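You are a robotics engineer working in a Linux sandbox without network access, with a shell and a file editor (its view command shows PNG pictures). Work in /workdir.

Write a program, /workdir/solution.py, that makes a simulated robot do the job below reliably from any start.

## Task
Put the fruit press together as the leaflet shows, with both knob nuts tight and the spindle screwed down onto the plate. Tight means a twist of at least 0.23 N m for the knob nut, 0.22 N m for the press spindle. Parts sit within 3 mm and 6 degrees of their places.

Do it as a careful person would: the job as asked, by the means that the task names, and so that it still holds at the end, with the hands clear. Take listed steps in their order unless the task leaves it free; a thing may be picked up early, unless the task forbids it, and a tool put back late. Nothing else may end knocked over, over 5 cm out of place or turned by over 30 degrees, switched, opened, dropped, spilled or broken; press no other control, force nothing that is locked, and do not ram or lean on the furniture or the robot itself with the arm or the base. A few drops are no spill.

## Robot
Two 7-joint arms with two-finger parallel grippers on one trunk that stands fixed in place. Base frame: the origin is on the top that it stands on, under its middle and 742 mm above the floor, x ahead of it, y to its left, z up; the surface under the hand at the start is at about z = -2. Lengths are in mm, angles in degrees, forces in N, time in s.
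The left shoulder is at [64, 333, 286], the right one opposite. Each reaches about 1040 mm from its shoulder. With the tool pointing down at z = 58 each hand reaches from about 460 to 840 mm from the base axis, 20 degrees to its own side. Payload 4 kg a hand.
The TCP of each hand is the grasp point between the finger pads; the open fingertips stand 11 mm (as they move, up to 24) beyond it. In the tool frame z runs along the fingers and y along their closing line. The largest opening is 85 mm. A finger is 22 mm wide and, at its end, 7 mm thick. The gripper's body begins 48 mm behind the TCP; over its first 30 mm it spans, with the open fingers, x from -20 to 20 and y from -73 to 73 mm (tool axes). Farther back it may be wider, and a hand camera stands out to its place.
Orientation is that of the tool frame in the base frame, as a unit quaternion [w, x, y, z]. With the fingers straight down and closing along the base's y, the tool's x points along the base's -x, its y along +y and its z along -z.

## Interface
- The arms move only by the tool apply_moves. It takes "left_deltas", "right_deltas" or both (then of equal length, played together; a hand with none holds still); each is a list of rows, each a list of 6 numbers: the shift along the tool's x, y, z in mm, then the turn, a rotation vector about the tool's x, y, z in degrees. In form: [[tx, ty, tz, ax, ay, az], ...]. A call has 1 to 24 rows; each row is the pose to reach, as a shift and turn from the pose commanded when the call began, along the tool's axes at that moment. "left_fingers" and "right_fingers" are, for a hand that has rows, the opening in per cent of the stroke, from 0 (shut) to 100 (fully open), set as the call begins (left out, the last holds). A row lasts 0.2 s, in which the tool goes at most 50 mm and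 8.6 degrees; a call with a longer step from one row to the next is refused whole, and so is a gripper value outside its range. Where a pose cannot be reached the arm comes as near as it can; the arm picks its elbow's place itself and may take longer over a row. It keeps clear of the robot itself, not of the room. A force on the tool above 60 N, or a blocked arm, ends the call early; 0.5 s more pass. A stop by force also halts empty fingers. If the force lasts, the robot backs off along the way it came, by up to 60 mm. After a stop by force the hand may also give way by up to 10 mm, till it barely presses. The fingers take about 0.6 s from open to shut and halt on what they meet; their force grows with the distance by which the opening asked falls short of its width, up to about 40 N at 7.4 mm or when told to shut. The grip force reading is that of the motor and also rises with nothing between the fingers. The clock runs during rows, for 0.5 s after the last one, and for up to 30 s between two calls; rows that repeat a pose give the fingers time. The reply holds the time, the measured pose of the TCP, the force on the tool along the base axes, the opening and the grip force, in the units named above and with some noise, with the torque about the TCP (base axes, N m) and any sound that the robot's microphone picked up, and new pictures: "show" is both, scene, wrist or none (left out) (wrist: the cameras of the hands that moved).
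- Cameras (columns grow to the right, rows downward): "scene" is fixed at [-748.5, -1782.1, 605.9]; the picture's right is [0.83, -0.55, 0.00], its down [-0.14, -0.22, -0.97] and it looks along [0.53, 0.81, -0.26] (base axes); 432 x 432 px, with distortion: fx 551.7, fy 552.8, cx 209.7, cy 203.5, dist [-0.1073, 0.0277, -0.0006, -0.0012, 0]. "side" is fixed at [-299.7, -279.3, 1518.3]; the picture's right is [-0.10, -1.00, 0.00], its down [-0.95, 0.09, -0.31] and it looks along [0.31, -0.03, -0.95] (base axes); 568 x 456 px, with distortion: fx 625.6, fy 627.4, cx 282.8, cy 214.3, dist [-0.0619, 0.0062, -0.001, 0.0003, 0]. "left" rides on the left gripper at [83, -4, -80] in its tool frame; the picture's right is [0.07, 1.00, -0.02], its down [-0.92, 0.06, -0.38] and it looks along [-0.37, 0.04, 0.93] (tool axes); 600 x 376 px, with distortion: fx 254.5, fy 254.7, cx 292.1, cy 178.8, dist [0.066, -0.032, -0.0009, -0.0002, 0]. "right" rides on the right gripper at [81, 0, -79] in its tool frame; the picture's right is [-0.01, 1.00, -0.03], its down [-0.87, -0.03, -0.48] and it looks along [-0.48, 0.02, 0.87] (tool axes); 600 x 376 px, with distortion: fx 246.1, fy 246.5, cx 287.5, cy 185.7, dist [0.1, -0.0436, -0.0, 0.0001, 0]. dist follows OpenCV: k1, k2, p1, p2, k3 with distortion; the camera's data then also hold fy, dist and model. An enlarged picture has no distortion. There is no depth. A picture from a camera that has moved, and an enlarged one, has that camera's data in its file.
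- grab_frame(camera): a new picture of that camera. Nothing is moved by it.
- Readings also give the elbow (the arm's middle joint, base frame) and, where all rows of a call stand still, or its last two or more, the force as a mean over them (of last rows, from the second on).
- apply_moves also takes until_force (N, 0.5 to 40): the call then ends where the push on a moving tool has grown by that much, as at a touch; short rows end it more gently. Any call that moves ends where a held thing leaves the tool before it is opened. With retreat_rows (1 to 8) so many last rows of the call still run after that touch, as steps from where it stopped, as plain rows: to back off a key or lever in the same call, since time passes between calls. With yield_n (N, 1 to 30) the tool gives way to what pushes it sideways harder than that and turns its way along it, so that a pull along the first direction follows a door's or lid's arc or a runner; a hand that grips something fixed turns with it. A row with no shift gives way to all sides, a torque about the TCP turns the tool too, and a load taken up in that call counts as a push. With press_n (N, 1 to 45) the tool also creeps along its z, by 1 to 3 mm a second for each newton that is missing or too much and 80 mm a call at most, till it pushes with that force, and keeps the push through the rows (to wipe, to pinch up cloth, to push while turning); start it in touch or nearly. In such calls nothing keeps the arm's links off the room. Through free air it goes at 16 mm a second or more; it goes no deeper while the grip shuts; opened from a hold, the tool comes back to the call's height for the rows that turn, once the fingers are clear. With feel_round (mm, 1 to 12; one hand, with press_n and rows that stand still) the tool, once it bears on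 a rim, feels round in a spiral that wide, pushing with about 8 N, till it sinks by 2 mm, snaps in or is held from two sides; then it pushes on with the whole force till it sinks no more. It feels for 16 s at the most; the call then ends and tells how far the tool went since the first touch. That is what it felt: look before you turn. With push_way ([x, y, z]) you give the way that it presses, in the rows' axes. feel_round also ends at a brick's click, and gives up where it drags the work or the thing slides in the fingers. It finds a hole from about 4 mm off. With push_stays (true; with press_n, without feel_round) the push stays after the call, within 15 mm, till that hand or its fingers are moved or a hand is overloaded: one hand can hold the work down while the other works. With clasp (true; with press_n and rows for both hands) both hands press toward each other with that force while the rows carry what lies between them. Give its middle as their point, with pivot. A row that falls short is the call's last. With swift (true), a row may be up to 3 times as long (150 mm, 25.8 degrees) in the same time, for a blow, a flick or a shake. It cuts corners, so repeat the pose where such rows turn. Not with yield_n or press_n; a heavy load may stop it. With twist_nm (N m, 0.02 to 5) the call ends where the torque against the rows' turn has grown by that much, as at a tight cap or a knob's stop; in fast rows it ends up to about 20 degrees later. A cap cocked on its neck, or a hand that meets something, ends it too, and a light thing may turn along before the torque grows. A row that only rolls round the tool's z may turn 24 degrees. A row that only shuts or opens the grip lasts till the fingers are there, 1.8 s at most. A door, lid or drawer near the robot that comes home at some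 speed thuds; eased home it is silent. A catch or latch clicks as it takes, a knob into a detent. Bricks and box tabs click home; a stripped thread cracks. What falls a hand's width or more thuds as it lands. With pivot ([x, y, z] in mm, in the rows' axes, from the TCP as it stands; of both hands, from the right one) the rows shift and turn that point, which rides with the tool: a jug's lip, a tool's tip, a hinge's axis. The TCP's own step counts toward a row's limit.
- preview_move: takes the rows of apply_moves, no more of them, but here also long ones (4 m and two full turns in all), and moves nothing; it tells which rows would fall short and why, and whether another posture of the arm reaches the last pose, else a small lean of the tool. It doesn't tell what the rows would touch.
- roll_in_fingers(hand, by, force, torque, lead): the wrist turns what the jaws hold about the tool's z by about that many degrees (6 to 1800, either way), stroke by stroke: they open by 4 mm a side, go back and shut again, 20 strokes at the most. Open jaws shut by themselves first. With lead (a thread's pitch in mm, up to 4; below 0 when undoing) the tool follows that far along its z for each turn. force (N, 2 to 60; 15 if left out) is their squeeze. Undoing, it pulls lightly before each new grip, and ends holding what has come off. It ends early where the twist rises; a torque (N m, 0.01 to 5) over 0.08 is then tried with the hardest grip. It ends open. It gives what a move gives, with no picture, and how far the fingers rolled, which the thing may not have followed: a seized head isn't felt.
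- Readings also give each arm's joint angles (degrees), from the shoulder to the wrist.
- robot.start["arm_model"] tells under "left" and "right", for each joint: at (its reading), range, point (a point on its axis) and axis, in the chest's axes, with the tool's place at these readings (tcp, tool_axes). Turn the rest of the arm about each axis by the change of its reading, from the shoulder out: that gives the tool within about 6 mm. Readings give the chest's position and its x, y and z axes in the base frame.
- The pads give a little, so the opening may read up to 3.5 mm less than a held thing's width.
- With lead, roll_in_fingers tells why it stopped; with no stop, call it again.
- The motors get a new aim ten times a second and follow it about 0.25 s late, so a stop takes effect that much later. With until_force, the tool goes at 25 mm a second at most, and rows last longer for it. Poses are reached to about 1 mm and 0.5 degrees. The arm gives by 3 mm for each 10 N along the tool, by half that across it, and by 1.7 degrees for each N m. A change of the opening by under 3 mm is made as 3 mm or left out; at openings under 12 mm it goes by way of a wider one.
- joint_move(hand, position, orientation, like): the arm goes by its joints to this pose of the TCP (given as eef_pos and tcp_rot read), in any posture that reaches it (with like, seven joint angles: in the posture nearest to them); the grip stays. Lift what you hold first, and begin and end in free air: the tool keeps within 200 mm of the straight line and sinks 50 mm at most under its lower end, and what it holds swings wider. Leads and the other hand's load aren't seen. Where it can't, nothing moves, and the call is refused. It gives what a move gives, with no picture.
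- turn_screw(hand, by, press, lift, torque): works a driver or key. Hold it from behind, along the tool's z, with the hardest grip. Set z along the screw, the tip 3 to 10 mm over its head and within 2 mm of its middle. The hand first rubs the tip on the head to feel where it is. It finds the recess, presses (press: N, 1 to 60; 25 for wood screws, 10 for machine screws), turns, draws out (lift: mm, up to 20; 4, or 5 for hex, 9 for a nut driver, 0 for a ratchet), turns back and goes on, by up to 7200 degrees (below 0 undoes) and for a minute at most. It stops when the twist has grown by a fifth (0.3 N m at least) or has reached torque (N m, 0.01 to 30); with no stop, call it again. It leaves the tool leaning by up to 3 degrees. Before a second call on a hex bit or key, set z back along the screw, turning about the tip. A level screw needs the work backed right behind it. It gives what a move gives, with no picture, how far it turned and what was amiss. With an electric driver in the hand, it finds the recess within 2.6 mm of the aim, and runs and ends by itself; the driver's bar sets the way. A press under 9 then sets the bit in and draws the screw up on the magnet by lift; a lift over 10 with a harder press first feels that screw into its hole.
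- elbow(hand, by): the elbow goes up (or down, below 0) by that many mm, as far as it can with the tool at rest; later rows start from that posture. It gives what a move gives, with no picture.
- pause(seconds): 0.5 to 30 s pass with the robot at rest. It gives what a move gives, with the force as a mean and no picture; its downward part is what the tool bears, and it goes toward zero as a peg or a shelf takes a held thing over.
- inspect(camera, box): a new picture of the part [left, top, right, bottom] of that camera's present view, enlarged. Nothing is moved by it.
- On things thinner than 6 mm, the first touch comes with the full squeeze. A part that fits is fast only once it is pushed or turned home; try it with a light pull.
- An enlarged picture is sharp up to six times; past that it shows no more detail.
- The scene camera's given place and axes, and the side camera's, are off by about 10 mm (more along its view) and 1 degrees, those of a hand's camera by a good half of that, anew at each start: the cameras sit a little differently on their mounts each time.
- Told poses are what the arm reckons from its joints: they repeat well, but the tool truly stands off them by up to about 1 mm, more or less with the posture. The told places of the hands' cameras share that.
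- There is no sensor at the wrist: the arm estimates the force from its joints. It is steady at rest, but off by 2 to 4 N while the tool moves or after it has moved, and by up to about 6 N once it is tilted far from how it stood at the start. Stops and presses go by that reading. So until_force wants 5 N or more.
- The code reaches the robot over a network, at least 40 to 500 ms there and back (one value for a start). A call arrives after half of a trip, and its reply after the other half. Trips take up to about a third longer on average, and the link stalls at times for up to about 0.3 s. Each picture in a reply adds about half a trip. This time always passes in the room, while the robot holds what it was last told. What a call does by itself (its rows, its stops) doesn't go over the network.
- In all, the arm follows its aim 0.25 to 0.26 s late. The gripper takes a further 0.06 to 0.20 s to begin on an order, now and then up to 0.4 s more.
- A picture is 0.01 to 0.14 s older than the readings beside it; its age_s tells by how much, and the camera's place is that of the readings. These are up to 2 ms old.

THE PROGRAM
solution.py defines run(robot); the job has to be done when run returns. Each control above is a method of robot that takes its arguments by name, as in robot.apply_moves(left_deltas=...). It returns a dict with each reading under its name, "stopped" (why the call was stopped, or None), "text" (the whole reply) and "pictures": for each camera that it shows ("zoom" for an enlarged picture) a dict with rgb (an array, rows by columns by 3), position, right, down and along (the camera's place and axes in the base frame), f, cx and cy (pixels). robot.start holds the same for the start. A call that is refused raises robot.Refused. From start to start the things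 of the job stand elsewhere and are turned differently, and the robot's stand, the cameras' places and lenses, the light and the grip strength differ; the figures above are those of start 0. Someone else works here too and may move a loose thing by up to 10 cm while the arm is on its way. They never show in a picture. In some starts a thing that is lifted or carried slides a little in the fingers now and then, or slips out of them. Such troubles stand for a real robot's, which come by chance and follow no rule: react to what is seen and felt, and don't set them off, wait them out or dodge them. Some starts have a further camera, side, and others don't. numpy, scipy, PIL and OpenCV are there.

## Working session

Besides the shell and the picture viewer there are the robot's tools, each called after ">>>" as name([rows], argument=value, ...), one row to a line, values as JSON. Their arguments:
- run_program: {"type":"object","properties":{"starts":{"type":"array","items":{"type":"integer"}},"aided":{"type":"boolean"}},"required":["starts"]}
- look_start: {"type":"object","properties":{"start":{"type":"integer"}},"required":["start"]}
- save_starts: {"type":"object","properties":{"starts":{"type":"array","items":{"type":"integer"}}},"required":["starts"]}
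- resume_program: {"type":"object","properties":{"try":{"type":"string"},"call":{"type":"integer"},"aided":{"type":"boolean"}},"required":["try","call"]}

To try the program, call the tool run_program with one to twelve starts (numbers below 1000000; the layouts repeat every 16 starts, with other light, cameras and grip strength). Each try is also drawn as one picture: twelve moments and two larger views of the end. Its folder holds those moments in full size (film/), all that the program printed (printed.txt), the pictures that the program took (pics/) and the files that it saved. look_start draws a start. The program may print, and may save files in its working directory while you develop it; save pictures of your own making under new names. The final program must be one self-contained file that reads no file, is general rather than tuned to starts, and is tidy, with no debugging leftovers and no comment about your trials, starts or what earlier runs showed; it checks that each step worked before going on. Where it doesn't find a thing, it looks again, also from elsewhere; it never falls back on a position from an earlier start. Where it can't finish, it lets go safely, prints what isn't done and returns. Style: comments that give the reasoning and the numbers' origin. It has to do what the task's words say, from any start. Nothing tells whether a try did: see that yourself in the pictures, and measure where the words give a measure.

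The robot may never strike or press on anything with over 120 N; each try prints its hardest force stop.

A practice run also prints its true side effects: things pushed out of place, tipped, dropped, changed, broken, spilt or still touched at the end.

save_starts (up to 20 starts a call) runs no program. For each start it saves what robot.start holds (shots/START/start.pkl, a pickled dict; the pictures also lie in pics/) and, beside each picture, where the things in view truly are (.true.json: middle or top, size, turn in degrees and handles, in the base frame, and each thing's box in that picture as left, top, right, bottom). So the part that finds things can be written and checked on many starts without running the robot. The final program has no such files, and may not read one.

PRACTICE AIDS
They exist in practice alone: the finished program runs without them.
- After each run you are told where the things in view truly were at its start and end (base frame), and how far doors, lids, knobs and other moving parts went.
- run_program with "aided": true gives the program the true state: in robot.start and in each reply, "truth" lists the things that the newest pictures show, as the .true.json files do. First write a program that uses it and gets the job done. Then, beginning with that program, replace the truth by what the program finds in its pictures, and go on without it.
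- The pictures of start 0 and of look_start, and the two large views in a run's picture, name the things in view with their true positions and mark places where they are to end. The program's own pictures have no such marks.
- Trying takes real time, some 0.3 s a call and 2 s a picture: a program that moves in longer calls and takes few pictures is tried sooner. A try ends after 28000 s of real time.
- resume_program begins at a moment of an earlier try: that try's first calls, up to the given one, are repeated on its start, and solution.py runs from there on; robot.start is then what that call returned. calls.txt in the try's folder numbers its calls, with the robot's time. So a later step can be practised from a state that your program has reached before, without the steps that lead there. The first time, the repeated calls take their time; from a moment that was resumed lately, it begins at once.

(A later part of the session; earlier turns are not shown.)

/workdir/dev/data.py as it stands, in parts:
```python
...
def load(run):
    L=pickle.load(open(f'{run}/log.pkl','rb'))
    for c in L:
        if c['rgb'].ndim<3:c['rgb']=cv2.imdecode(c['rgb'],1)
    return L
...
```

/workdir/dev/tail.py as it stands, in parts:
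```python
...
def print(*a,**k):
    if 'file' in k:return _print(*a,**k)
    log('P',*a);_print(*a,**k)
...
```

```bash
cd /workdir && cat src/90_job.py dev/tail.py mk.sh ed.py; cat dev/w.py dev/t2.py; ls dev
```

```text
# ------------------------------------------------------------------------------ the job

Plan = namedtuple("Plan", "cost arm grip goal")


class Job(Bench):
    HOVER = 70  # from this far above a grip the camera sees the thing between the open fingers

    def plans(self, thing, goals, gate, ghosts=()):
        """All ways to take a thing and set it at one of the goals, best first."""
        plans = []
        for arm in self.arms:
            obstacles, known = self.obstacles(arm, thing), {}
            for grip in thing.grips():
                take = self.effort(arm, thing.pose @ grip.pose, grip.opening, self.HOVER, obstacles)
                for goal in goals if take < np.inf else ():
                    pose = goal @ grip.pose
                    key = tuple(np.round(np.r_[pose.p, 100 * pose.R[:, 0]]))
                    if key not in known:
                        known[key] = self.effort(arm, pose, grip.opening, gate + 25, obstacles + list(ghosts))
                    spin = abs(arm.joints(pose)[6] - arm.joints(thing.pose @ grip.pose)[6]) if known[key] < np.inf else 0
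                    plans.append(Plan(take + known[key] + grip.cost + spin / 300 + 3 * self.arms.index(arm), arm, grip, goal))
        return sorted((plan for plan in plans if plan.cost < np.inf), key=lambda plan: plan.cost)

    def refind(self, arm, thing):
        chart = Chart([arm.look()], thing.pose.p - 260, thing.pose.p + 260)
        yaws = thing.pose.yaw + (np.arange(-180, 180, 4) / thing.symmetry if thing.symmetry else np.zeros(1))
        for _, pose in chart.seek(thing.pattern, thing.pose.p[2], self.scale, yaws, 2):
            thing.pose = pose
            if self.confirm(arm, thing, 8):
                return
        raise Trouble(f"the {thing.name} isn't where it was seen")

    def take(self, thing, plan):
        _, arm, grip, _ = plan
        self.travel(arm, (thing.pose @ grip.pose).raised(self.HOVER), STROKE)
        if not self.confirm(arm, thing, 8):
            self.refind(arm, thing)
        arm.go((thing.pose @ grip.pose).raised(45))
        if not self.confirm(arm, thing):
            raise Trouble(f"the {thing.name} isn't where it was seen")
        pose, stood = thing.pose @ grip.pose, thing.pose
        arm.go(pose.raised(32), 4, opening=grip.opening)
        arm.go(pose, 8)
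        arm.trim(pose, 0.8)
        arm.set_fingers(0)
        if abs(arm.opening + 1 - grip.width) > 3.5:
            raise Trouble(f"the fingers shut to {arm.opening} mm on the {thing.name}")
        arm.load, arm.hold = thing, arm.pose.inverse() @ thing.pose
        try:
            arm.go(arm.aim.raised(thing.rise + 30), 10)
            self.confirm_hold(arm)
        except Trouble as e:
            print(e)
            arm.load, thing.pose = None, stood
            self.take(thing, plan)

    def put(self, plan, support, gate, short=0.0):
        """Lowers the load into its place in `support`; it meets it `gate` above that place."""
        _, arm, grip, goal = plan
        thing, seat = arm.load, support.pose.inverse() @ goal

        def above(height, offset=(0, 0)):
            return (support.pose @ seat @ Pose((*offset, height))) @ arm.hold.inverse()
        self.travel(arm, above(gate + 25))
        self.confirm_hold(arm)
        for offset in ((0, 0), (0, 0), (0.5, 0), (-0.5, 0), (0, 0.8), (0, -0.8)):
            arm.go(above(gate + 4), 6)
            self.confirm(arm, support)
            self.confirm_hold(arm)
            arm.trim(above(gate + 4, offset))
            arm.follow(arm.way(arm.aim.raised(short - gate - 6 - 3*(short>0)), 3), until_force=12)
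            off = (support.pose @ seat).inverse()(thing.pose.p)
            print(thing.name, 'rests', off.round(1), arm.force)
            if off[2] < short + 3:
                break
        else:
            raise Trouble('no seat')
        arm.load = None
        arm.set_fingers(grip.opening)
        arm.go(arm.pose.raised(50), 12)
        arm.go(arm.pose.raised(20), opening=STROKE)
        thing.pose = support.pose @ seat
        self.confirm(arm, thing)

    def fit(self, thing, support, goal, gate, short=0.0):
        goals = [goal.spun(a) for a in range(0, 360, 360 // thing.symmetry if thing.symmetry else 20)]
        plan = self.plans(thing, [goal.raised(short) for goal in goals], gate * self.scale)[0]
        self.take(thing, plan)
        self.put(plan._replace(goal=plan.goal.raised(-short)), support, gate * self.scale, short)

    def lay_out(self):
        self.survey()
        self.ring, self.beam, self.plate, self.hoop, self.rack, self.block = map(self.find, (Ring, Beam, Plate, Hoop, Rack, Block))
        self.staves = [Stave(self.rack.at(*seat), self.scale) for seat in Rack.SEATS]
        self.things += self.staves
        self.nuts = [self.find(Nut), self.find(Nut)]
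        self.spindle = self.find(Spindle, lambda points: self.block.distance(points) < -32 * self.scale, 6)
        self.find_leaflet()

    def set_ring(self):
        self.fit(self.ring, self.press, self.press.at(z=Press.FLOOR), Press.RIM - Press.FLOOR)

    def set_staves(self, count=8):
        def slot(angle):
            return self.ring.at(*Ring.SLOTS * heading(angle)[:2], Ring.TOP - Stave.TENON, angle)
        angles = range(0, 360, 45)
        if not hasattr(self, 'empty'):
            self.empty, self.loose = list(angles), list(self.staves)
        for _ in range(count):
            table = [[(self.plans(stave, [slot(a)], 18, [Stave(slot(b), self.scale) for b in angles if b != a]) or [Plan(1000, None, None, None)])[0]
                      for stave in self.loose] for a in self.empty]
            _, chosen = linear_sum_assignment([[plan.cost for plan in row] for row in table])
            row = 0 if self.empty[0] == 0 else min(range(len(chosen)), key=lambda i: table[i][chosen[i]].cost)
            stave, plan = self.loose[chosen[row]], table[row][chosen[row]]
            print('slot', self.empty[row], 'stave', self.staves.index(stave))
            self.take(stave, plan)
            self.put(plan, self.ring, Stave.TENON * self.scale)
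            self.loose.remove(stave)
            del self.empty[row]


def run(robot):
    job = Job(robot)
    job.lay_out()
    job.set_ring()
    job.set_staves(3)
# ---- dev harness
import pickle,time,os,traceback
np.set_printoptions(suppress=True,precision=2,linewidth=200)
_LOG=open('log.txt','w');_N=[0];_CL=[0,0]
def log(*a):print(f'[{_CL[1]} {_CL[0]:.0f}s]',*a,file=_LOG,flush=True)
_print=print
def print(*a,**k):
    if 'file' in k:return _print(*a,**k)
    log('P',*a);_print(*a,**k)
class _Robot:
    def __init__(s,r):s.r=r;s.start=r.start;s.Refused=r.Refused
    def __getstate__(s):return {}
    def __setstate__(s,d):pass
    def __getattr__(s,n):
        if n.startswith('__'):raise AttributeError(n)
        def f(**k):
            try:r=getattr(s.r,n)(**k)
            except s.Refused as e:log('  REFUSED',n,e);raise
            _CL[0]=r.get('clock',_CL[0]);_CL[1]+=1
            if r.get('truth'):_TR[:]=r['truth']
            h=k.get('hand') or ('left' if 'left_deltas' in k else 'right')
            if n not in('inspect','grab_frame','preview_move'):
                rows=k.get(h+'_deltas');o={a:(round(b,1) if isinstance(b,float) else b) for a,b in k.items() if a not in('left_deltas','right_deltas','hand','position','orientation','like')}
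                t=[l for l in r['text'].split('\n') if l and not l.startswith(('left_','right_','chest','clock','left joints','right joints'))]
                log('   ',n[:5],h[0],(len(rows),np.round(rows[-1],1).tolist()) if rows else '',o or '','->',r[h+'_eef_pos'],'F',r[h+'_ft_force'],'Tz',r[h+'_torque'][2],'op',r[h+'_opening'],r[h+'_grip_force'],'q3',r[h+'_joint angles'][2],'q7',r[h+'_joint angles'][6],r['stopped'] or '',t or '')
            return r
        return f
_TR=[];_LAST={}
_settle=settle
def settle(trace,views,*a,**k):
    x,sup=_settle(trace,views,*a,**k);_LAST.update(x=x,sup=sup[0],o=trace(x,views[0]),v=views[0]);return x,sup
_measure=Bench.measure
def _m(self,arm,thing,spread,reach,frame=None,view=None,**k):
    _LAST.clear();p0=thing.pose;pose,seen=_measure(self,arm,thing,spread,reach,frame,view,**k);_N[0]+=1
    if _LAST:
        v=_LAST['v'];im=v.rgb[:,:,::-1].copy()
        for p,u in zip(v.project(_LAST['o'][:,:3]),_LAST['sup']):
            if abs(p).max()<5000:cv2.circle(im,tuple(np.round(p*16).astype(int).tolist()),16,(0,255,0) if u>0 else (0,0,255),-1,cv2.LINE_AA,4)
        cv2.putText(im,f'{_N[0]} {seen:.2f}',(5,22),0,0.7,(0,255,255),2);cv2.imwrite(f'f{_N[0]:03d}.jpg',im)
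        rgb=v.rgb;v.rgb=cv2.imencode('.jpg',rgb[:,:,::-1],[1,97,cv2.IMWRITE_JPEG_SAMPLING_FACTOR,cv2.IMWRITE_JPEG_SAMPLING_FACTOR_444])[1]
        with open('fits.pkl','ab') as f:_dump(dict(n=_N[0],view=v,things=self.things,thing=thing,opening=arm.opening,spread=spread,reach=reach,frame=frame,held=arm.load is thing,pose=pose,seen=seen,truth=list(_TR)),f)
        v.rgb=rgb
    log('  fit',_N[0],thing.name,'HELD' if arm.load is thing else '',f'{seen:.2f}',len(_LAST.get('o',[])),'x',_LAST.get('x'),'at',pose.p,f'yaw {pose.yaw:.1f} lean {pose.lean:.1f}')
    return pose,seen
Bench.measure=_m
class _P(pickle.Pickler):
    def persistent_id(s,o):
        if isinstance(o,type) and globals().get(o.__name__) is o and o.__module__==Pose.__module__:return o.__name__
        if isinstance(o,_Robot):return '_R'
        if isinstance(o,Chart):return '_NONE'
class _U(pickle.Unpickler):
    def persistent_load(s,n):return globals()[n]
_NONE=None
def _dump(o,f):_P(f).dump(o)
def checkpoint(job,name):
    log('CHECKPOINT',name,_CL[1])
    with open(f'ck_{name}.pkl','wb') as f:_dump(job,f)
def restore(path):
    job=_U(open(path,'rb')).load()
    for a in job.arms:a.read(_R.start)
    return job
_take=Job.take
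def _t(self,thing,plan,*a,**k):
    g=plan.grip.pose;log('TAKE',thing.name,thing.pose.p,plan.arm.name,f'cost {plan.cost:.1f} grip',g.p,f'yaw {g.yaw:.0f} tilt {np.degrees(np.arcsin(g.R[2,0])):.0f}');return _take(self,thing,plan,*a,**k)
Job.take=_t
_run=run
def run(robot):
    global _R
    _R=_Robot(robot);t=time.time()
    try:(globals().get('main') or _run)(_R)
    except Exception:log(traceback.format_exc());_print(traceback.format_exc()[-600:])
    log('real',round(time.time()-t),'cpu',round(time.process_time()))
#!/bin/bash
# mk.sh [experiment.py] : dev build ; mk.sh final : clean build
cd /workdir
if [ "$1" = final ]; then cat src/*.py > solution.py; else cat src/*.py dev/tail.py $1 > solution.py; fi
python3 -m py_compile solution.py
def sub(f,a,b,n=1):
    f='/workdir/src/'+[x for x in __import__('os').listdir('/workdir/src') if x.startswith(str(f))][0] if isinstance(f,int) else f
    s=open(f).read();assert s.count(a)>=1,('missing',a);assert n!=1 or s.count(a)==1,('many',a);open(f,'w').write(s.replace(a,b))
def between(f,a,b,new):
    f='/workdir/src/'+[x for x in __import__('os').listdir('/workdir/src') if x.startswith(str(f))][0] if isinstance(f,int) else f
    s=open(f).read();assert s.count(a)==1,(s.count(a),a);i=s.index(a);j=s.index(b,i+len(a)) if b else len(s);open(f,'w').write(s[:i]+new+s[j:])
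from f import *
class FR:
    def __init__(s,k):s.start=pickle.load(open(f'/workdir/shots/{k}/start.pkl','rb'))
def world(k):
    D=pickle.load(open(f'/workdir/dev/det{k}.pkl','rb'));job=Job(FR(k));job.table,job.scale=D['z'],D['s'];s=job.scale
    def mk(K,n,i=0,dy=0,dz=0):
        t=K(upright(D[n][i][:3]+dz*UP,D[n][i][3]+dy),s);job.things.append(t);return t
    job.press,job.ring,job.beam,job.plate,job.hoop,job.rack=mk(Press,'press'),mk(Ring,'ring'),mk(Beam,'beam',0,90),mk(Plate,'plate'),mk(Hoop,'hoop'),mk(Rack,'stave')
    job.nuts=[mk(Nut,'nut',0),mk(Nut,'nut',1)];job.spindle=mk(Spindle,'spindle',0,0,6);job.block=mk(Block,'spindle');job.block.pose=upright(job.block.pose.p,job.press.pose.yaw)
    job.staves=[Stave(job.rack.at(*seat),s) for seat in Rack.SEATS];job.things+=job.staves
    job.things.append(Leaflet(job.press.at(290),1))
    job.arms.sort(key=lambda arm: np.linalg.norm(job.press.pose.p - arm.foot))
    return job
KS=sorted(int(f[3:-4]) for f in os.listdir('/workdir/dev') if f.startswith('det') and f.endswith('.pkl'))
from w import *
def d(job,p):return 'NONE' if not p else f"{'MH'[job.arms.index(p[0].arm)]}{p[0].cost:.0f}/{np.degrees(np.arcsin(p[0].grip.pose.R[2,0])):.0f}"
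for k in KS:
    job=world(k);t0=time.time();out=[]
    def fit(t,goal,gate,short=0,flt=None):
        goals=[goal.spun(a).raised(short) for a in range(0,360,360//t.symmetry if t.symmetry and not flt else 20)]
        p=job.plans(t,goals,gate)
        q=[x for x in p if abs(x.grip.pose.R[2,0])<.01] if flt else p
        out.append(t.name.split()[-1]+' '+d(job,q)+(' ('+d(job,p)+')' if not q else ''));t.pose=goal
    fit(job.ring,job.press.at(z=26),19)
    slot=lambda a:job.ring.at(*52*heading(a)[:2],5,a)
    angles=range(0,360,45);empty,loose=list(angles),list(job.staves)
    for _ in range(8):
        table=[[(job.plans(st,[slot(a)],18,[Stave(slot(b),job.scale) for b in angles if b!=a]) or [Plan(1000,None,None,None)])[0] for st in loose] for a in empty]
        _,ch=linear_sum_assignment([[p.cost for p in r] for r in table])
        row=0 if empty[0]==0 else min(range(len(ch)),key=lambda i:table[i][ch[i]].cost)
        st,p=loose[ch[row]],table[row][ch[row]];out.append(d(job,[p] if p.arm else []));st.pose=slot(empty[row]);loose.remove(st);del empty[row]
    fit(job.hoop,job.ring.at(z=90),35,21);fit(job.plate,job.ring.at(z=23),100);fit(job.beam,job.press.at(z=166),35)
    for n,y in zip(job.nuts,Press.POSTS):fit(n,job.press.at(0,y,191),12,0,1)
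    fit(job.spindle,job.press.at(z=198),10,0,1)
    a=job.arms[0];print(k,' '.join(out),'| studs r',[round(np.linalg.norm((job.press.at(0,y).p-a.foot)[:2])) for y in Press.POSTS],round(time.time()-t0),flush=True)
ba.py
ba2.py
base.py
d1.py
d2.py
d3.py
d4.py
data.py
det0.pkl
det1.pkl
det11.pkl
det12.pkl
det13.pkl
det14.pkl
det2.pkl
det3.pkl
det4.pkl
det5.pkl
det6.pkl
det7.pkl
det8.pkl
det9.pkl
e1.py
e2.py
e3.py
e4.py
e5.py
e6.py
e7.py
f.py
m1.py
m2.py
m3.py
m4.py
m5.py
mount0.npy
mount1.npy
mount11.npy
mount12.npy
mount13.npy
mount14.npy
mount2.npy
mount3.npy
mount4.npy
mount5.npy
mount6.npy
mount7.npy
mount8.npy
mount9.npy
t1.py
t2.py
t3.py
tail.py
w.py
x.py
```

```bash
cd /workdir && cat dev/x.py; cat dev/f.py; ls runs; python3 dev/t2.py 2>&1 | tail -20; cat truth.py
```

```text
def main(robot):
    job=restore('/workdir/runs/021_start8/ck_snug.pkl');arm=job.arms[0];sp=job.spindle
    def roll(by,step,**k):
        n=int(np.ceil(abs(by)/step));return arm.follow([arm.aim@Pose(R=turn(z=by*(i+1)/n)) for i in range(n)],**k)
    arm.set_fingers(50);arm.go(arm.pose.raised(60));roll(90,23)
    goal=job.beam.at(z=32)
    plan=job.plans(sp,[goal.spun(a) for a in range(0,360,20)],10)[0]
    job.take(sp,plan);checkpoint(job,'spindle')
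    az=bearing(goal.p-arm.foot)
    def above(h,spin):
        R=hand_axes(az+spin);return Pose(goal.p+h*UP-R@arm.hold.p,R)
    job.travel(arm,above(30,0));job.confirm_hold(arm)
    V=[arm.zoom(goal.p[None],24)]
    arm.swing(above(30,160));V.append(arm.zoom(goal.p[None],24))
    o=np.vstack([arc(0*UP,14.1,ANY),arc(0*UP,9.6,ANY)])
    x,sup=settle(lambda x,v:moved(o,goal.shifted(x),job.scale),V,(2,2,2),5)
    goal=goal.shifted(x);print(x,goal.p,[np.nanmean(s) for s in sup],arm.hold.p,arm.angles)
    arm.go(above(4,160),6);arm.trim(above(4,160));checkpoint(job,'above')
    def rep(s):print(s,sp.pose.p-goal.p,arm.force,arm.torque,arm.angles[[2,6]])
    rep('above');arm.zoom(goal.p[None],25)
    arm.follow([arm.aim]*16,press_n=8);rep('press')
    arm.zoom(goal.p[None],25)
    for i in range(3):
        print(arm.follow([arm.aim@Pose(R=turn(z=a)) for a in (22,44,66,88,110,110)],press_n=8));rep('turn')
    arm.zoom(goal.p[None],25);job.confirm_hold(arm)
    checkpoint(job,'turned');p=arm.pose
    print(arm.follow([arm.aim.raised(z) for z in (1,2,3,4,5,6,7,8,8,8)],until_force=18));rep('pull')
    arm.set_fingers(40);arm.load=None;arm.aim=arm.pose
    arm.go(p.raised(30));job.measure(arm,sp,(1,1,2,1,1,2),4)
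    arm.follow([arm.aim@Pose((0,0,-i*.2),turn(z=-22.5*i)) for i in range(1,9)]);job.measure(arm,sp,(1,1,2,1,1,2),4)
from data import *
import data
_R=_NONE=None
class _U(pickle.Unpickler):
    def persistent_load(s,n):return globals()[n]
def fits(run):
    F={}
    with open(f'/workdir/runs/{run}/fits.pkl','rb') as f:
        while True:
            try:d=_U(f).load()
            except EOFError:return F
            d['view'].rgb=cv2.imdecode(d['view'].rgb,1)[:,:,::-1].copy();F[d['n']]=d
def ck(run,name):return _U(open(f'/workdir/runs/{run}/ck_{name}.pkl','rb')).load()
002_start2
004_start8
005_start8
006_start8
007_start13
007_start4
007_start8
008_start13
008_start4
009_start0
009_start1
009_start11
009_start12
009_start14
009_start2
009_start3
009_start5
009_start6
009_start7
009_start8
009_start9
010_start8
011_start8
012_start8
013_start8
014_start8
015_start8
016_start8
017_start8
018_start8
019_start8
020_start8
021_start8
022_start8
023_start8
0 ring M12/10 M10/0 M11/0 M12/0 M12/-16 M15/0 M15/-8 M29/-24 M30/-24 hoop M16/0 plate M10/0 beam H10/0 nut M6/0 nut M6/0 spindle M3/0 | studs r [220, 261] 9
1 ring M7/0 M8/0 M9/0 M9/0 M8/0 M8/0 H12/0 M31/-24 M30/-24 hoop NONE (NONE) plate M7/0 beam M8/-20 nut M6/0 nut M6/0 spindle M2/0 | studs r [376, 356] 21
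2 ring M7/5 M9/0 M8/0 M9/0 M9/0 M10/0 M10/0 M30/-24 M29/-24 hoop M19/0 plate M8/0 beam M10/-20 nut M6/0 nut M6/0 spindle M3/0 | studs r [377, 342] 23
3 ring M8/0 M10/0 M9/0 M9/0 M9/0 M9/0 H13/0 M29/-24 M29/-24 hoop NONE (NONE) plate M8/0 beam M7/-10 nut M6/0 nut M6/0 spindle M3/0 | studs r [315, 295] 18
4 ring M8/5 M10/0 M9/0 M9/0 M8/0 M9/0 M11/0 M28/-24 M28/-24 hoop M19/0 plate M9/0 beam H9/0 nut NONE (M8/-20) nut NONE (M9/-30) spindle M2/0 | studs r [326, 258] 9
5 ring M9/0 H13/8 M10/0 H11/0 M12/-8 M12/-8 H18/0 M30/-24 H35/24 hoop M19/0 plate M8/0 beam M6/0 nut M7/0 nut NONE (M8/-20) spindle M2/0 | studs r [351, 422] 10
6 ring M14/5 M10/0 M10/0 M9/0 M10/0 M8/0 H14/0 M28/-24 M28/-24 hoop M16/0 plate M10/0 beam M9/-20 nut M7/0 nut M6/0 spindle M2/0 | studs r [283, 272] 19
7 ring M7/5 H12/0 M10/0 M10/0 H11/0 H11/0 M10/0 M30/-24 M32/-24 hoop M19/0 plate M8/0 beam M8/0 nut M6/0 nut M6/0 spindle M2/0 | studs r [346, 410] 14
8 ring M7/5 M10/0 M9/0 M11/0 M11/0 M11/0 H13/8 M29/-24 M32/-24 hoop M16/0 plate M9/0 beam M8/0 nut NONE (M7/10) nut M6/0 spindle M3/0 | studs r [320, 388] 13
9 ring M6/0 M11/-8 M8/0 M8/0 M9/0 M12/-8 H14/8 M31/-24 M30/-24 hoop NONE (NONE) plate M8/0 beam M6/0 nut M6/0 nut M6/0 spindle M2/0 | studs r [305, 389] 10
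11 ring NONE (NONE) M11/0 M9/0 H11/0 M12/0 H12/0 H11/0 M29/-24 M30/-24 hoop M16/0 plate M11/10 beam M6/0 nut M8/0 nut NONE (H13/-40) spindle M2/0 | studs r [363, 466] 16
12 ring M7/5 M9/0 M9/0 M8/0 M8/0 M8/0 M11/0 M30/-24 M29/-24 hoop M19/0 plate M8/0 beam H12/0 nut M6/0 nut NONE (M12/-30) spindle M2/0 | studs r [373, 334] 11
13 ring M6/5 H11/0 M11/-8 H12/0 H12/0 H12/0 H14/0 H35/24 NONE hoop M19/0 plate M8/0 beam M6/0 nut M6/0 nut M5/0 spindle NONE (NONE) | studs r [364, 427] 12
14 ring M7/5 M8/0 M8/0 M9/0 M9/0 M10/0 M10/0 M29/-24 M28/-24 hoop M16/0 plate M9/0 beam H9/0 nut NONE (M7/-10) nut NONE (M11/-30) spindle M2/0 | studs r [365, 326] 13
import json,pickle,glob
def things(d):
    seen={}
    for f in sorted(glob.glob(f'{d}/pics/000_*.true.json')):
        for t in json.load(open(f))['things']:
            seen[(t['name'],tuple(t['centre']))]=t
    return list(seen.values())
if __name__=='__main__':
  import sys
  for i in sys.argv[1:]:
    d=pickle.load(open(f'shots/{i}/start.pkl','rb'))
    print('==',i,'L',d['left_eef_pos'],'R',d['right_eef_pos'],list(d['pictures']), 'sh',d['arm_model']['left']['point'][0],d['arm_model']['right']['point'][0])
    T=things(f'shots/{i}')
    st=[t for t in T if t['name']=='stave']
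    import numpy as np
    print('  staves',len(st),np.mean([t['centre'] for t in st],0).round(),st[0]['size'],[int(t['yaw']) for t in st],st[0]['foot_top_z'])
    print('  '+' | '.join(f"{t['name'].split()[-1]} {[int(x) for x in t['centre'][:2]]} {[int(x) for x in t['size']]} y{int(t['yaw'])} z{int(t['foot_top_z'][0])}"+(f" tilt{t['tilt']}" if t['tilt'] else '') for t in sorted(T,key=lambda t:t['name']) if t['name']!='stave'))
```

View /workdir/start0/pics/000_side.png

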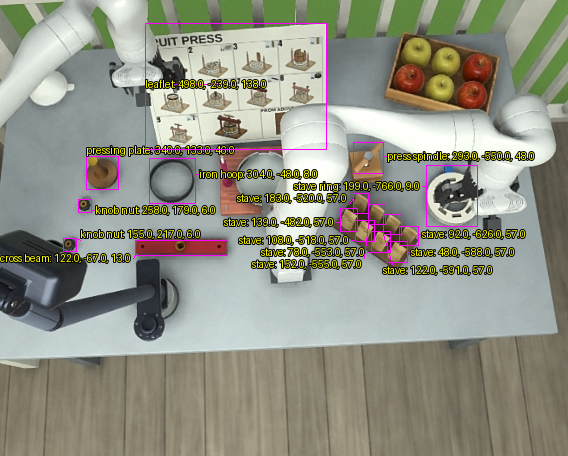

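```bash
cd /workdir && grep -h -B3 -A2 "left the tool" runs/013_start8/log.txt | cut -c1-420; echo; tail -32 runs/023_start8/log.txt | cut -c1-260
```

```text
[5 135s]     apply r (1, [0.4, -0.0, -4.0, 0.0, 0.0, 0.0])  -> [311.9, 70.6, 28.4] F [-1.6, 0.4, -2.0] Tz 0.04 op 14.8 62.4 q3 2.0 q7 -148.8  
[7 136s]     apply r (2, [0.5, -0.1, -6.0, 0.0, 0.0, 0.0])  -> [311.6, 70.9, 35.5] F [-2.6, 1.9, -5.0] Tz 0.1 op 14.8 62.6 q3 2.1 q7 -148.7  
[9 138s]     apply r (3, [0.9, -0.1, -10.0, 0.0, 0.0, 0.0])  -> [311.9, 71.1, 45.1] F [-0.7, 1.7, -4.4] Tz 0.03 op 14.8 63.0 q3 2.1 q7 -148.5  
[11 140s]     apply r (5, [2.2, -0.3, -24.9, 0.0, 0.0, 0.0])  -> [312.1, 71.2, 70.2] F [-0.6, 2.4, -1.6] Tz 0.09 op 0.0 46.8 q3 2.3 q7 -148.3 stopped in row 5 (right hand): the held thing left the tool; the commanded pose is now the measured one ['stopped in row 5 (right hand): the held thing left the tool; the commanded pose is now the measured one']
[13 142s]     apply r (6, [1.7, -0.2, -19.9, 0.0, 0.0, 0.0])  -> [311.5, 71.0, 90.6] F [-1.1, 1.1, -0.7] Tz 0.26 op 0.0 47.4 q3 2.6 q7 -148.0  
[13 142s] P [-0.6 -0.2  0.4] [0. 0. 0.]

[19 864s]     joint r   -> [358.4, -157.3, 300.3] F [-0.9, 1.1, -1.2] Tz 0.1 op 22.0 62.3 q3 -5.5 q7 159.1  
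[20 864s] P [-0.31  1.14  1.02] [ 356.16 -158.08  176.85] [np.float64(0.3472222222222222), np.float64(0.2361111111111111)] [ 2.25 -1.72 94.52] [ 25.1   6.4  -5.5 101.    0.8  72.7 159.1]
[21 866s]     apply r (6, [0.1, 1.2, 25.0, 0.0, 0.0, 0.0])  -> [358.7, -156.0, 275.6] F [-1.2, 1.6, 0.8] Tz 0.22 op 22.0 62.5 q3 -5.7 q7 158.7  
[22 868s]     apply r (6, [0.5, 0.1, 0.2, 0.0, 0.0, 0.0])  -> [357.1, -155.8, 275.2] F [-1.6, 2.5, -1.4] Tz 0.1 op 22.0 62.6 q3 -5.9 q7 158.5  
[23 870s]     apply r (6, [-0.7, -0.3, -0.1, 0.0, 0.0, 0.0])  -> [358.6, -156.5, 275.6] F [0.5, 1.3, 0.3] Tz 0.18 op 22.0 62.8 q3 -5.9 q7 158.7  
[24 872s]     apply r (6, [0.3, 0.4, 0.2, 0.0, 0.0, 0.0])  -> [357.6, -155.9, 274.6] F [-0.6, 1.6, 1.4] Tz 0.18 op 22.0 63.0 q3 -6.1 q7 158.5  
[25 874s]     apply r (6, [-0.3, -0.1, -0.6, 0.0, 0.0, 0.0])  -> [358.0, -155.9, 275.6] F [0.1, 2.5, 1.0] Tz 0.09 op 22.0 62.3 q3 -6.2 q7 158.6  
[25 874s] CHECKPOINT above 25
[25 874s] P above [-0.24 -0.29  4.24] [0.1 2.5 1. ] [-0.35  0.07  0.09] [ -6.2 158.6]
[27 878s]     apply r (16, [0.0, 0.0, 0.0, 0.0, 0.0, 0.0]) {'press_n': 8} -> [356.9, -158.0, 259.8] F [-5.2, -2.0, 8.3] Tz 0.16 op 22.0 62.9 q3 -6.3 q7 158.4  
[27 878s] P press [ -1.52  -2.59 -11.55] [-5.2 -2.   8.3] [-0.43  0.06  0.16] [ -6.3 158.4]
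[29 882s]     apply r (6, [0.0, 0.0, 0.0, 0.0, 0.0, 110.0]) {'press_n': 8} -> [356.7, -158.3, 257.7] F [-3.4, -6.3, 8.7] Tz 0.2 op 22.0 62.1 q3 3.2 q7 50.8  
[29 882s] P None
[29 882s] P turn [ -1.47   1.94 -13.67] [-3.4 -6.3  8.7] [-0.28  0.34  0.2 ] [ 3.2 50.8]
[30 886s]     apply r (6, [0.0, 0.0, 0.0, 0.0, 0.0, 110.0]) {'press_n': 8} -> [356.4, -157.8, 255.5] F [-5.9, -6.0, 7.4] Tz 0.17 op 22.0 62.7 q3 12.6 q7 -57.2  
[30 886s] P None
[30 886s] P turn [  2.68   0.75 -15.88] [-5.9 -6.   7.4] [0.01 0.12 0.17] [ 12.6 -57.2]
[31 889s]     apply r (6, [0.0, 0.0, 0.0, 0.0, 0.0, 110.0]) {'press_n': 8} -> [357.2, -158.1, 253.4] F [-5.5, -4.6, 8.5] Tz 0.27 op 22.0 62.7 q3 23.2 q7 -165.1  
[31 889s] P None
[31 889s] P turn [  0.01  -2.74 -17.97] [-5.5 -4.6  8.5] [-0.02  0.04  0.27] [  23.2 -165.1]
[33 889s]   fit 5 press spindle HELD 0.72 142 x [ 0.21  0.55  0.24  0.14 -0.37 -0.67] at [ 356.21 -160.35  158.62] yaw 40.9 lean 1.7
[33 889s] CHECKPOINT turned 33
[34 893s]     apply r (10, [0.0, 0.0, -8.0, 0.0, 0.0, 0.0]) {'until_force': 18} -> [357.2, -158.1, 253.5] F [-1.7, -2.3, -9.0] Tz 0.25 op 22.0 63.1 q3 23.2 q7 -165.2  
[34 893s] P None
[34 893s] P pull [ -0.06  -2.51 -18.12] [-1.7 -2.3 -9. ] [ 0.06 -0.02  0.25] [  23.2 -165.2]
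[35 895s]     apply r (4, [0.0, 0.0, 0.0, 0.0, 0.0, 0.0]) {'right_fingers': 47.1} -> [357.2, -158.1, 253.4] F [-0.9, 1.0, 0.3] Tz 0.21 op 40.5 0.0 q3 23.1 q7 -165.2  
[36 896s]     apply r (2, [0.1, 0.1, -30.0, 0.0, -0.1, -0.0])  -> [357.7, -155.6, 289.1] F [-0.1, 2.7, -2.1] Tz 0.12 op 40.5 0.0 q3 22.7 q7 -167.2  
[37 897s]     apply r (2, [2.0, -1.6, 5.7, -0.5, 0.3, -0.0])  -> [357.5, -158.7, 283.1] F [-1.2, 3.2, -1.5] Tz 0.12 op 40.5 0.2 q3 23.0 q7 -166.0  
[38 897s]   fit 6 press spindle  0.80 142 x [-0.14 -0.15  0.05 -0.36 -0.21  0.07] at [ 356.02 -160.61  158.69] yaw 41.0 lean 1.9
[39 901s]     apply r (8, [-0.0, 0.0, -1.6, 0.0, -0.0, -180.0])  -> [357.8, -158.9, 284.6] F [-0.2, 2.1, 0.3] Tz 0.15 op 40.5 0.0 q3 -101.3 q7 -39.2  
[40 901s]   fit 7 press spindle  0.67 142 x [-0.06  0.1   0.39 -0.32 -0.47 -0.19] at [ 355.92 -160.36  159.02] yaw 40.7 lean 1.7
[40 901s] real 72 cpu 1
```

```bash
cd /workdir && grep -v "^.*  fit" runs/020_start8/log.txt | cut -c1-250 | head -30; echo; cat runs/022_start8/log.txt | cut -c1-250 | head -20; python3 -c "
import pickle;d=pickle.load(open('shots/0/start.pkl','rb'));print(d.keys());print(d['arm_model']['left']['range'])"
```

```text
[1 738s]     apply r (4, [0.0, 0.0, 0.0, 0.0, 0.0, 0.0]) {'right_fingers': 51.8} -> [342.9, -65.2, 201.8] F [-0.7, 0.4, 1.5] Tz 0.21 op 44.0 0.0 q3 52.5 q7 -127.4  
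[3 743s]     apply r (13, [0.0, 0.0, 0.0, -0.0, 0.0, -300.0])  -> [342.9, -64.7, 199.3] F [-2.0, 2.1, 1.1] Tz 0.09 op 44.0 0.0 q3 -93.6 q7 94.3  
[4 744s]     apply r (4, [0.2, 0.4, -0.5, 0.0, 0.1, -0.0]) {'right_fingers': 0.0} -> [342.7, -65.1, 199.2] F [0.1, -1.3, 0.0] Tz 0.23 op 30.0 62.4 q3 -93.2 q7 94.3  
[5 749s]     apply r (14, [0.0, 0.0, 0.0, 0.0, 0.0, 315.0]) {'twist_nm': 0.2} -> [342.9, -65.2, 197.7] F [2.0, -4.0, -3.2] Tz 0.17 op 29.3 62.6 q3 94.8 q7 -111.6  
[5 749s] P 3.73 29.3 [ 0.32 -0.35 18.75] [ 2.  -4.  -3.2] 0.17 [  94.8 -111.6] None
[6 751s]     apply r (4, [0.0, 0.0, 0.0, 0.0, 0.0, 0.0]) {'right_fingers': 51.8} -> [342.9, -65.2, 197.7] F [0.0, 2.1, -0.8] Tz 0.03 op 43.5 0.1 q3 94.7 q7 -111.9  
[8 757s]     apply r (14, [0.0, 0.0, 0.0, -0.0, -0.0, -315.0])  -> [342.3, -64.6, 199.2] F [-0.9, 2.3, 0.0] Tz 0.08 op 43.5 0.1 q3 -90.7 q7 96.6  
[9 758s]     apply r (4, [0.2, 0.4, -2.7, 0.0, 0.1, -0.9]) {'right_fingers': 0.0} -> [342.5, -65.3, 200.5] F [1.9, -0.8, -0.8] Tz 0.02 op 29.5 62.9 q3 -90.8 q7 97.4  
[10 766s]     apply r (14, [0.0, 0.0, 0.0, 0.0, 0.0, 315.0]) {'twist_nm': 0.2} -> [342.9, -65.3, 199.2] F [0.3, -4.3, -4.2] Tz 0.11 op 29.3 62.5 q3 102.7 q7 -104.4  
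[10 766s] P 5.56 29.3 [ 0.32 -0.45 20.25] [ 0.3 -4.3 -4.2] 0.11 [ 102.7 -104.4] None
[11 768s]     apply r (4, [0.0, 0.0, 0.0, 0.0, 0.0, 0.0]) {'right_fingers': 51.8} -> [342.9, -65.3, 199.1] F [-1.3, 2.1, -0.4] Tz 0.19 op 44.0 0.0 q3 102.6 q7 -104.3  
[13 773s]     apply r (14, [0.0, 0.0, 0.0, -0.0, -0.0, -315.0])  -> [342.2, -64.1, 202.9] F [-0.2, 1.9, 1.1] Tz 0.05 op 44.0 0.1 q3 -96.7 q7 93.0  
[14 775s]     apply r (4, [0.2, 0.5, 0.1, -0.2, 0.1, -0.3]) {'right_fingers': 0.0} -> [342.3, -65.4, 202.4] F [2.5, -0.7, 0.4] Tz 0.06 op 29.3 62.8 q3 -96.6 q7 93.2  
[15 782s]     apply r (14, [0.0, 0.0, 0.0, 0.0, 0.0, 315.0]) {'twist_nm': 0.2} -> [342.8, -65.5, 200.8] F [3.0, -3.0, 0.1] Tz 0.08 op 29.3 62.7 q3 103.9 q7 -103.0  
[15 782s] P 6.99 29.3 [ 0.22 -0.65 21.85] [ 3.  -3.   0.1] 0.08 [ 103.9 -103. ] None
[16 784s]     apply r (4, [0.0, 0.0, 0.0, 0.0, 0.0, 0.0]) {'right_fingers': 51.8} -> [342.8, -65.6, 200.7] F [0.1, 1.1, 0.9] Tz 0.04 op 44.0 0.2 q3 103.8 q7 -103.1  
[18 789s]     apply r (14, [0.0, 0.0, 0.0, 0.0, 0.0, -315.0])  -> [341.9, -64.2, 202.4] F [0.2, 2.2, 1.3] Tz 0.14 op 44.0 0.0 q3 -92.7 q7 96.7  
[19 791s]     apply r (4, [0.0, 0.8, 2.1, 0.0, 0.0, -0.1]) {'right_fingers': 0.0} -> [341.6, -65.3, 200.7] F [-0.6, -6.5, 1.6] Tz 0.01 op 28.8 62.9 q3 -92.2 q7 96.6  
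[20 794s]     apply r (14, [0.0, 0.0, 0.0, 0.0, 0.0, 315.0]) {'twist_nm': 0.2} -> [342.8, -64.4, 199.9] F [-2.1, 0.8, 1.8] Tz 0.04 op 28.8 62.7 q3 -4.9 q7 30.3 stopped in row 6 (right hand): the torque grew by the amount asked; the commanded pose is 
[20 794s] P 7.42 28.8 [ 0.22  0.45 20.95] [-2.1  0.8  1.8] 0.04 [-4.9 30.3] stopped in row 6 (right hand): the torque grew by the amount asked; the commanded pose is now the measured one
[20 794s] CHECKPOINT snug 20
[21 795s]     apply r (2, [0.0, 0.0, 0.0, -0.0, -0.0, 4.0])  -> [342.9, -64.4, 199.9] F [-0.6, 1.0, -0.9] Tz 0.06 op 28.8 62.6 q3 -4.1 q7 26.6  
[21 795s] P 70.4 0.06 28.8 
[23 797s]     apply r (2, [0.0, 0.0, 0.0, 0.0, 0.0, 4.0])  -> [342.9, -64.4, 199.9] F [-0.7, 1.3, 0.2] Tz 0.14 op 28.8 62.4 q3 -3.4 q7 22.9  
[23 797s] P 66.3 0.14 28.8 
[24 798s]     apply r (2, [0.0, 0.0, 0.0, 0.0, 0.0, 4.0])  -> [342.9, -64.4, 199.8] F [-1.1, 0.9, 1.9] Tz 0.19 op 28.8 62.7 q3 -2.6 q7 19.2  
[24 798s] P 62.4 0.19 28.8 
[25 799s]     apply r (2, [0.0, 0.0, 0.0, 0.0, -0.0, 4.0])  -> [343.0, -64.5, 199.8] F [-0.2, 2.1, -0.2] Tz 0.16 op 28.8 62.6 q3 -1.8 q7 15.2  
[25 799s] P 58.2 0.16 28.8 
[27 800s]     apply r (2, [0.0, 0.0, 0.0, 0.0, 0.0, 4.0])  -> [343.0, -64.5, 199.8] F [0.8, 2.3, -0.3] Tz 0.11 op 28.8 62.6 q3 -1.1 q7 11.7  

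[1 832s]     apply r (4, [0.0, 0.0, 0.0, 0.0, 0.0, 0.0]) {'right_fingers': 58.8} -> [342.6, -65.7, 198.6] F [-0.6, 1.5, 0.2] Tz 0.05 op 49.6 0.0 q3 -95.3 q7 25.7  
[2 833s]     apply r (3, [0.1, -0.5, -60.2, 0.1, 0.1, -0.0])  -> [342.3, -65.7, 258.7] F [-1.9, 2.4, -0.4] Tz 0.01 op 49.6 0.0 q3 -99.8 q7 29.2  
[2 833s] TAKE press spindle [ 410.   -444.     -2.37] right cost 2.6 grip [ 0.    0.   91.41] yaw 180 tilt 0
[3 837s]     joint r   -> [371.7, -278.7, 192.2] F [0.0, 1.6, 1.5] Tz 0.21 op 50.4 0.5 q3 -22.5 q7 -2.5 stopped (right hand): the arm was blocked (hand on something outside); the commanded pose is now the measured one ['stops so far: 1', 'stopped (ri
[3 837s] Traceback (most recent call last):
  File "solution.py", line 1289, in run
    try:(globals().get('main') or _run)(_R)
        ~~~~~~~~~~~~~~~~~~~~~~~~~~~~~~~^^^^
  File "solution.py", line 1299, in main
    job.take(sp,plan);checkpoint(job,'spindle')
    ~~~~~~~~^^^^^^^^^
  File "solution.py", line 1283, in _t
    g=plan.grip.pose;log('TAKE',thing.name,thing.pose.p,plan.arm.name,f'cost {plan.cost:.1f} grip',g.p,f'yaw {g.yaw:.0f} tilt {np.degrees(np.arcsin(g.R[2,0])):.0f}');return _take(self,thing,plan,*a,**k)
                                                                                                                                                                             ~~~~~^^^^^^^^^^^^^^^^^^^^^^^^
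  File "solution.py", line 1128, in take
    self.travel(arm, (thing.pose @ grip.pose).raised(self.HOVER), STROKE)
    ~~~~~~~~~~~^^^^^^^^^^^^^^^^^^^^^^^^^^^^^^^^^^^^^^^^^^^^^^^^^^^^^^^^^^
  File "solution.py", line 1089, in travel
    arm.swing(last)
    ~~~~~~~~~^^^^^^
dict_keys(['stopped', 'text', 'clock', 'left_eef_pos', 'left_tcp_rot', 'left_ft_force', 'left_torque', 'left_opening', 'left_grip_force', 'left_joint angles', 'left_elbow', 'right_eef_pos', 'right_tcp_rot', 'right_ft_force', 'right_torque', 'right_opening', 'right_grip_force', 'right_joint angles', 'right_elbow', 'chest position', 'chest axes', 'pictures', 'arm_model'])
[[-175.0, 175.0], [-126.0, 126.0], [-175.0, 175.0], [2.0, 145.0], [-175.0, 175.0], [-117.0, 117.0], [-175.0, 175.0]]
```

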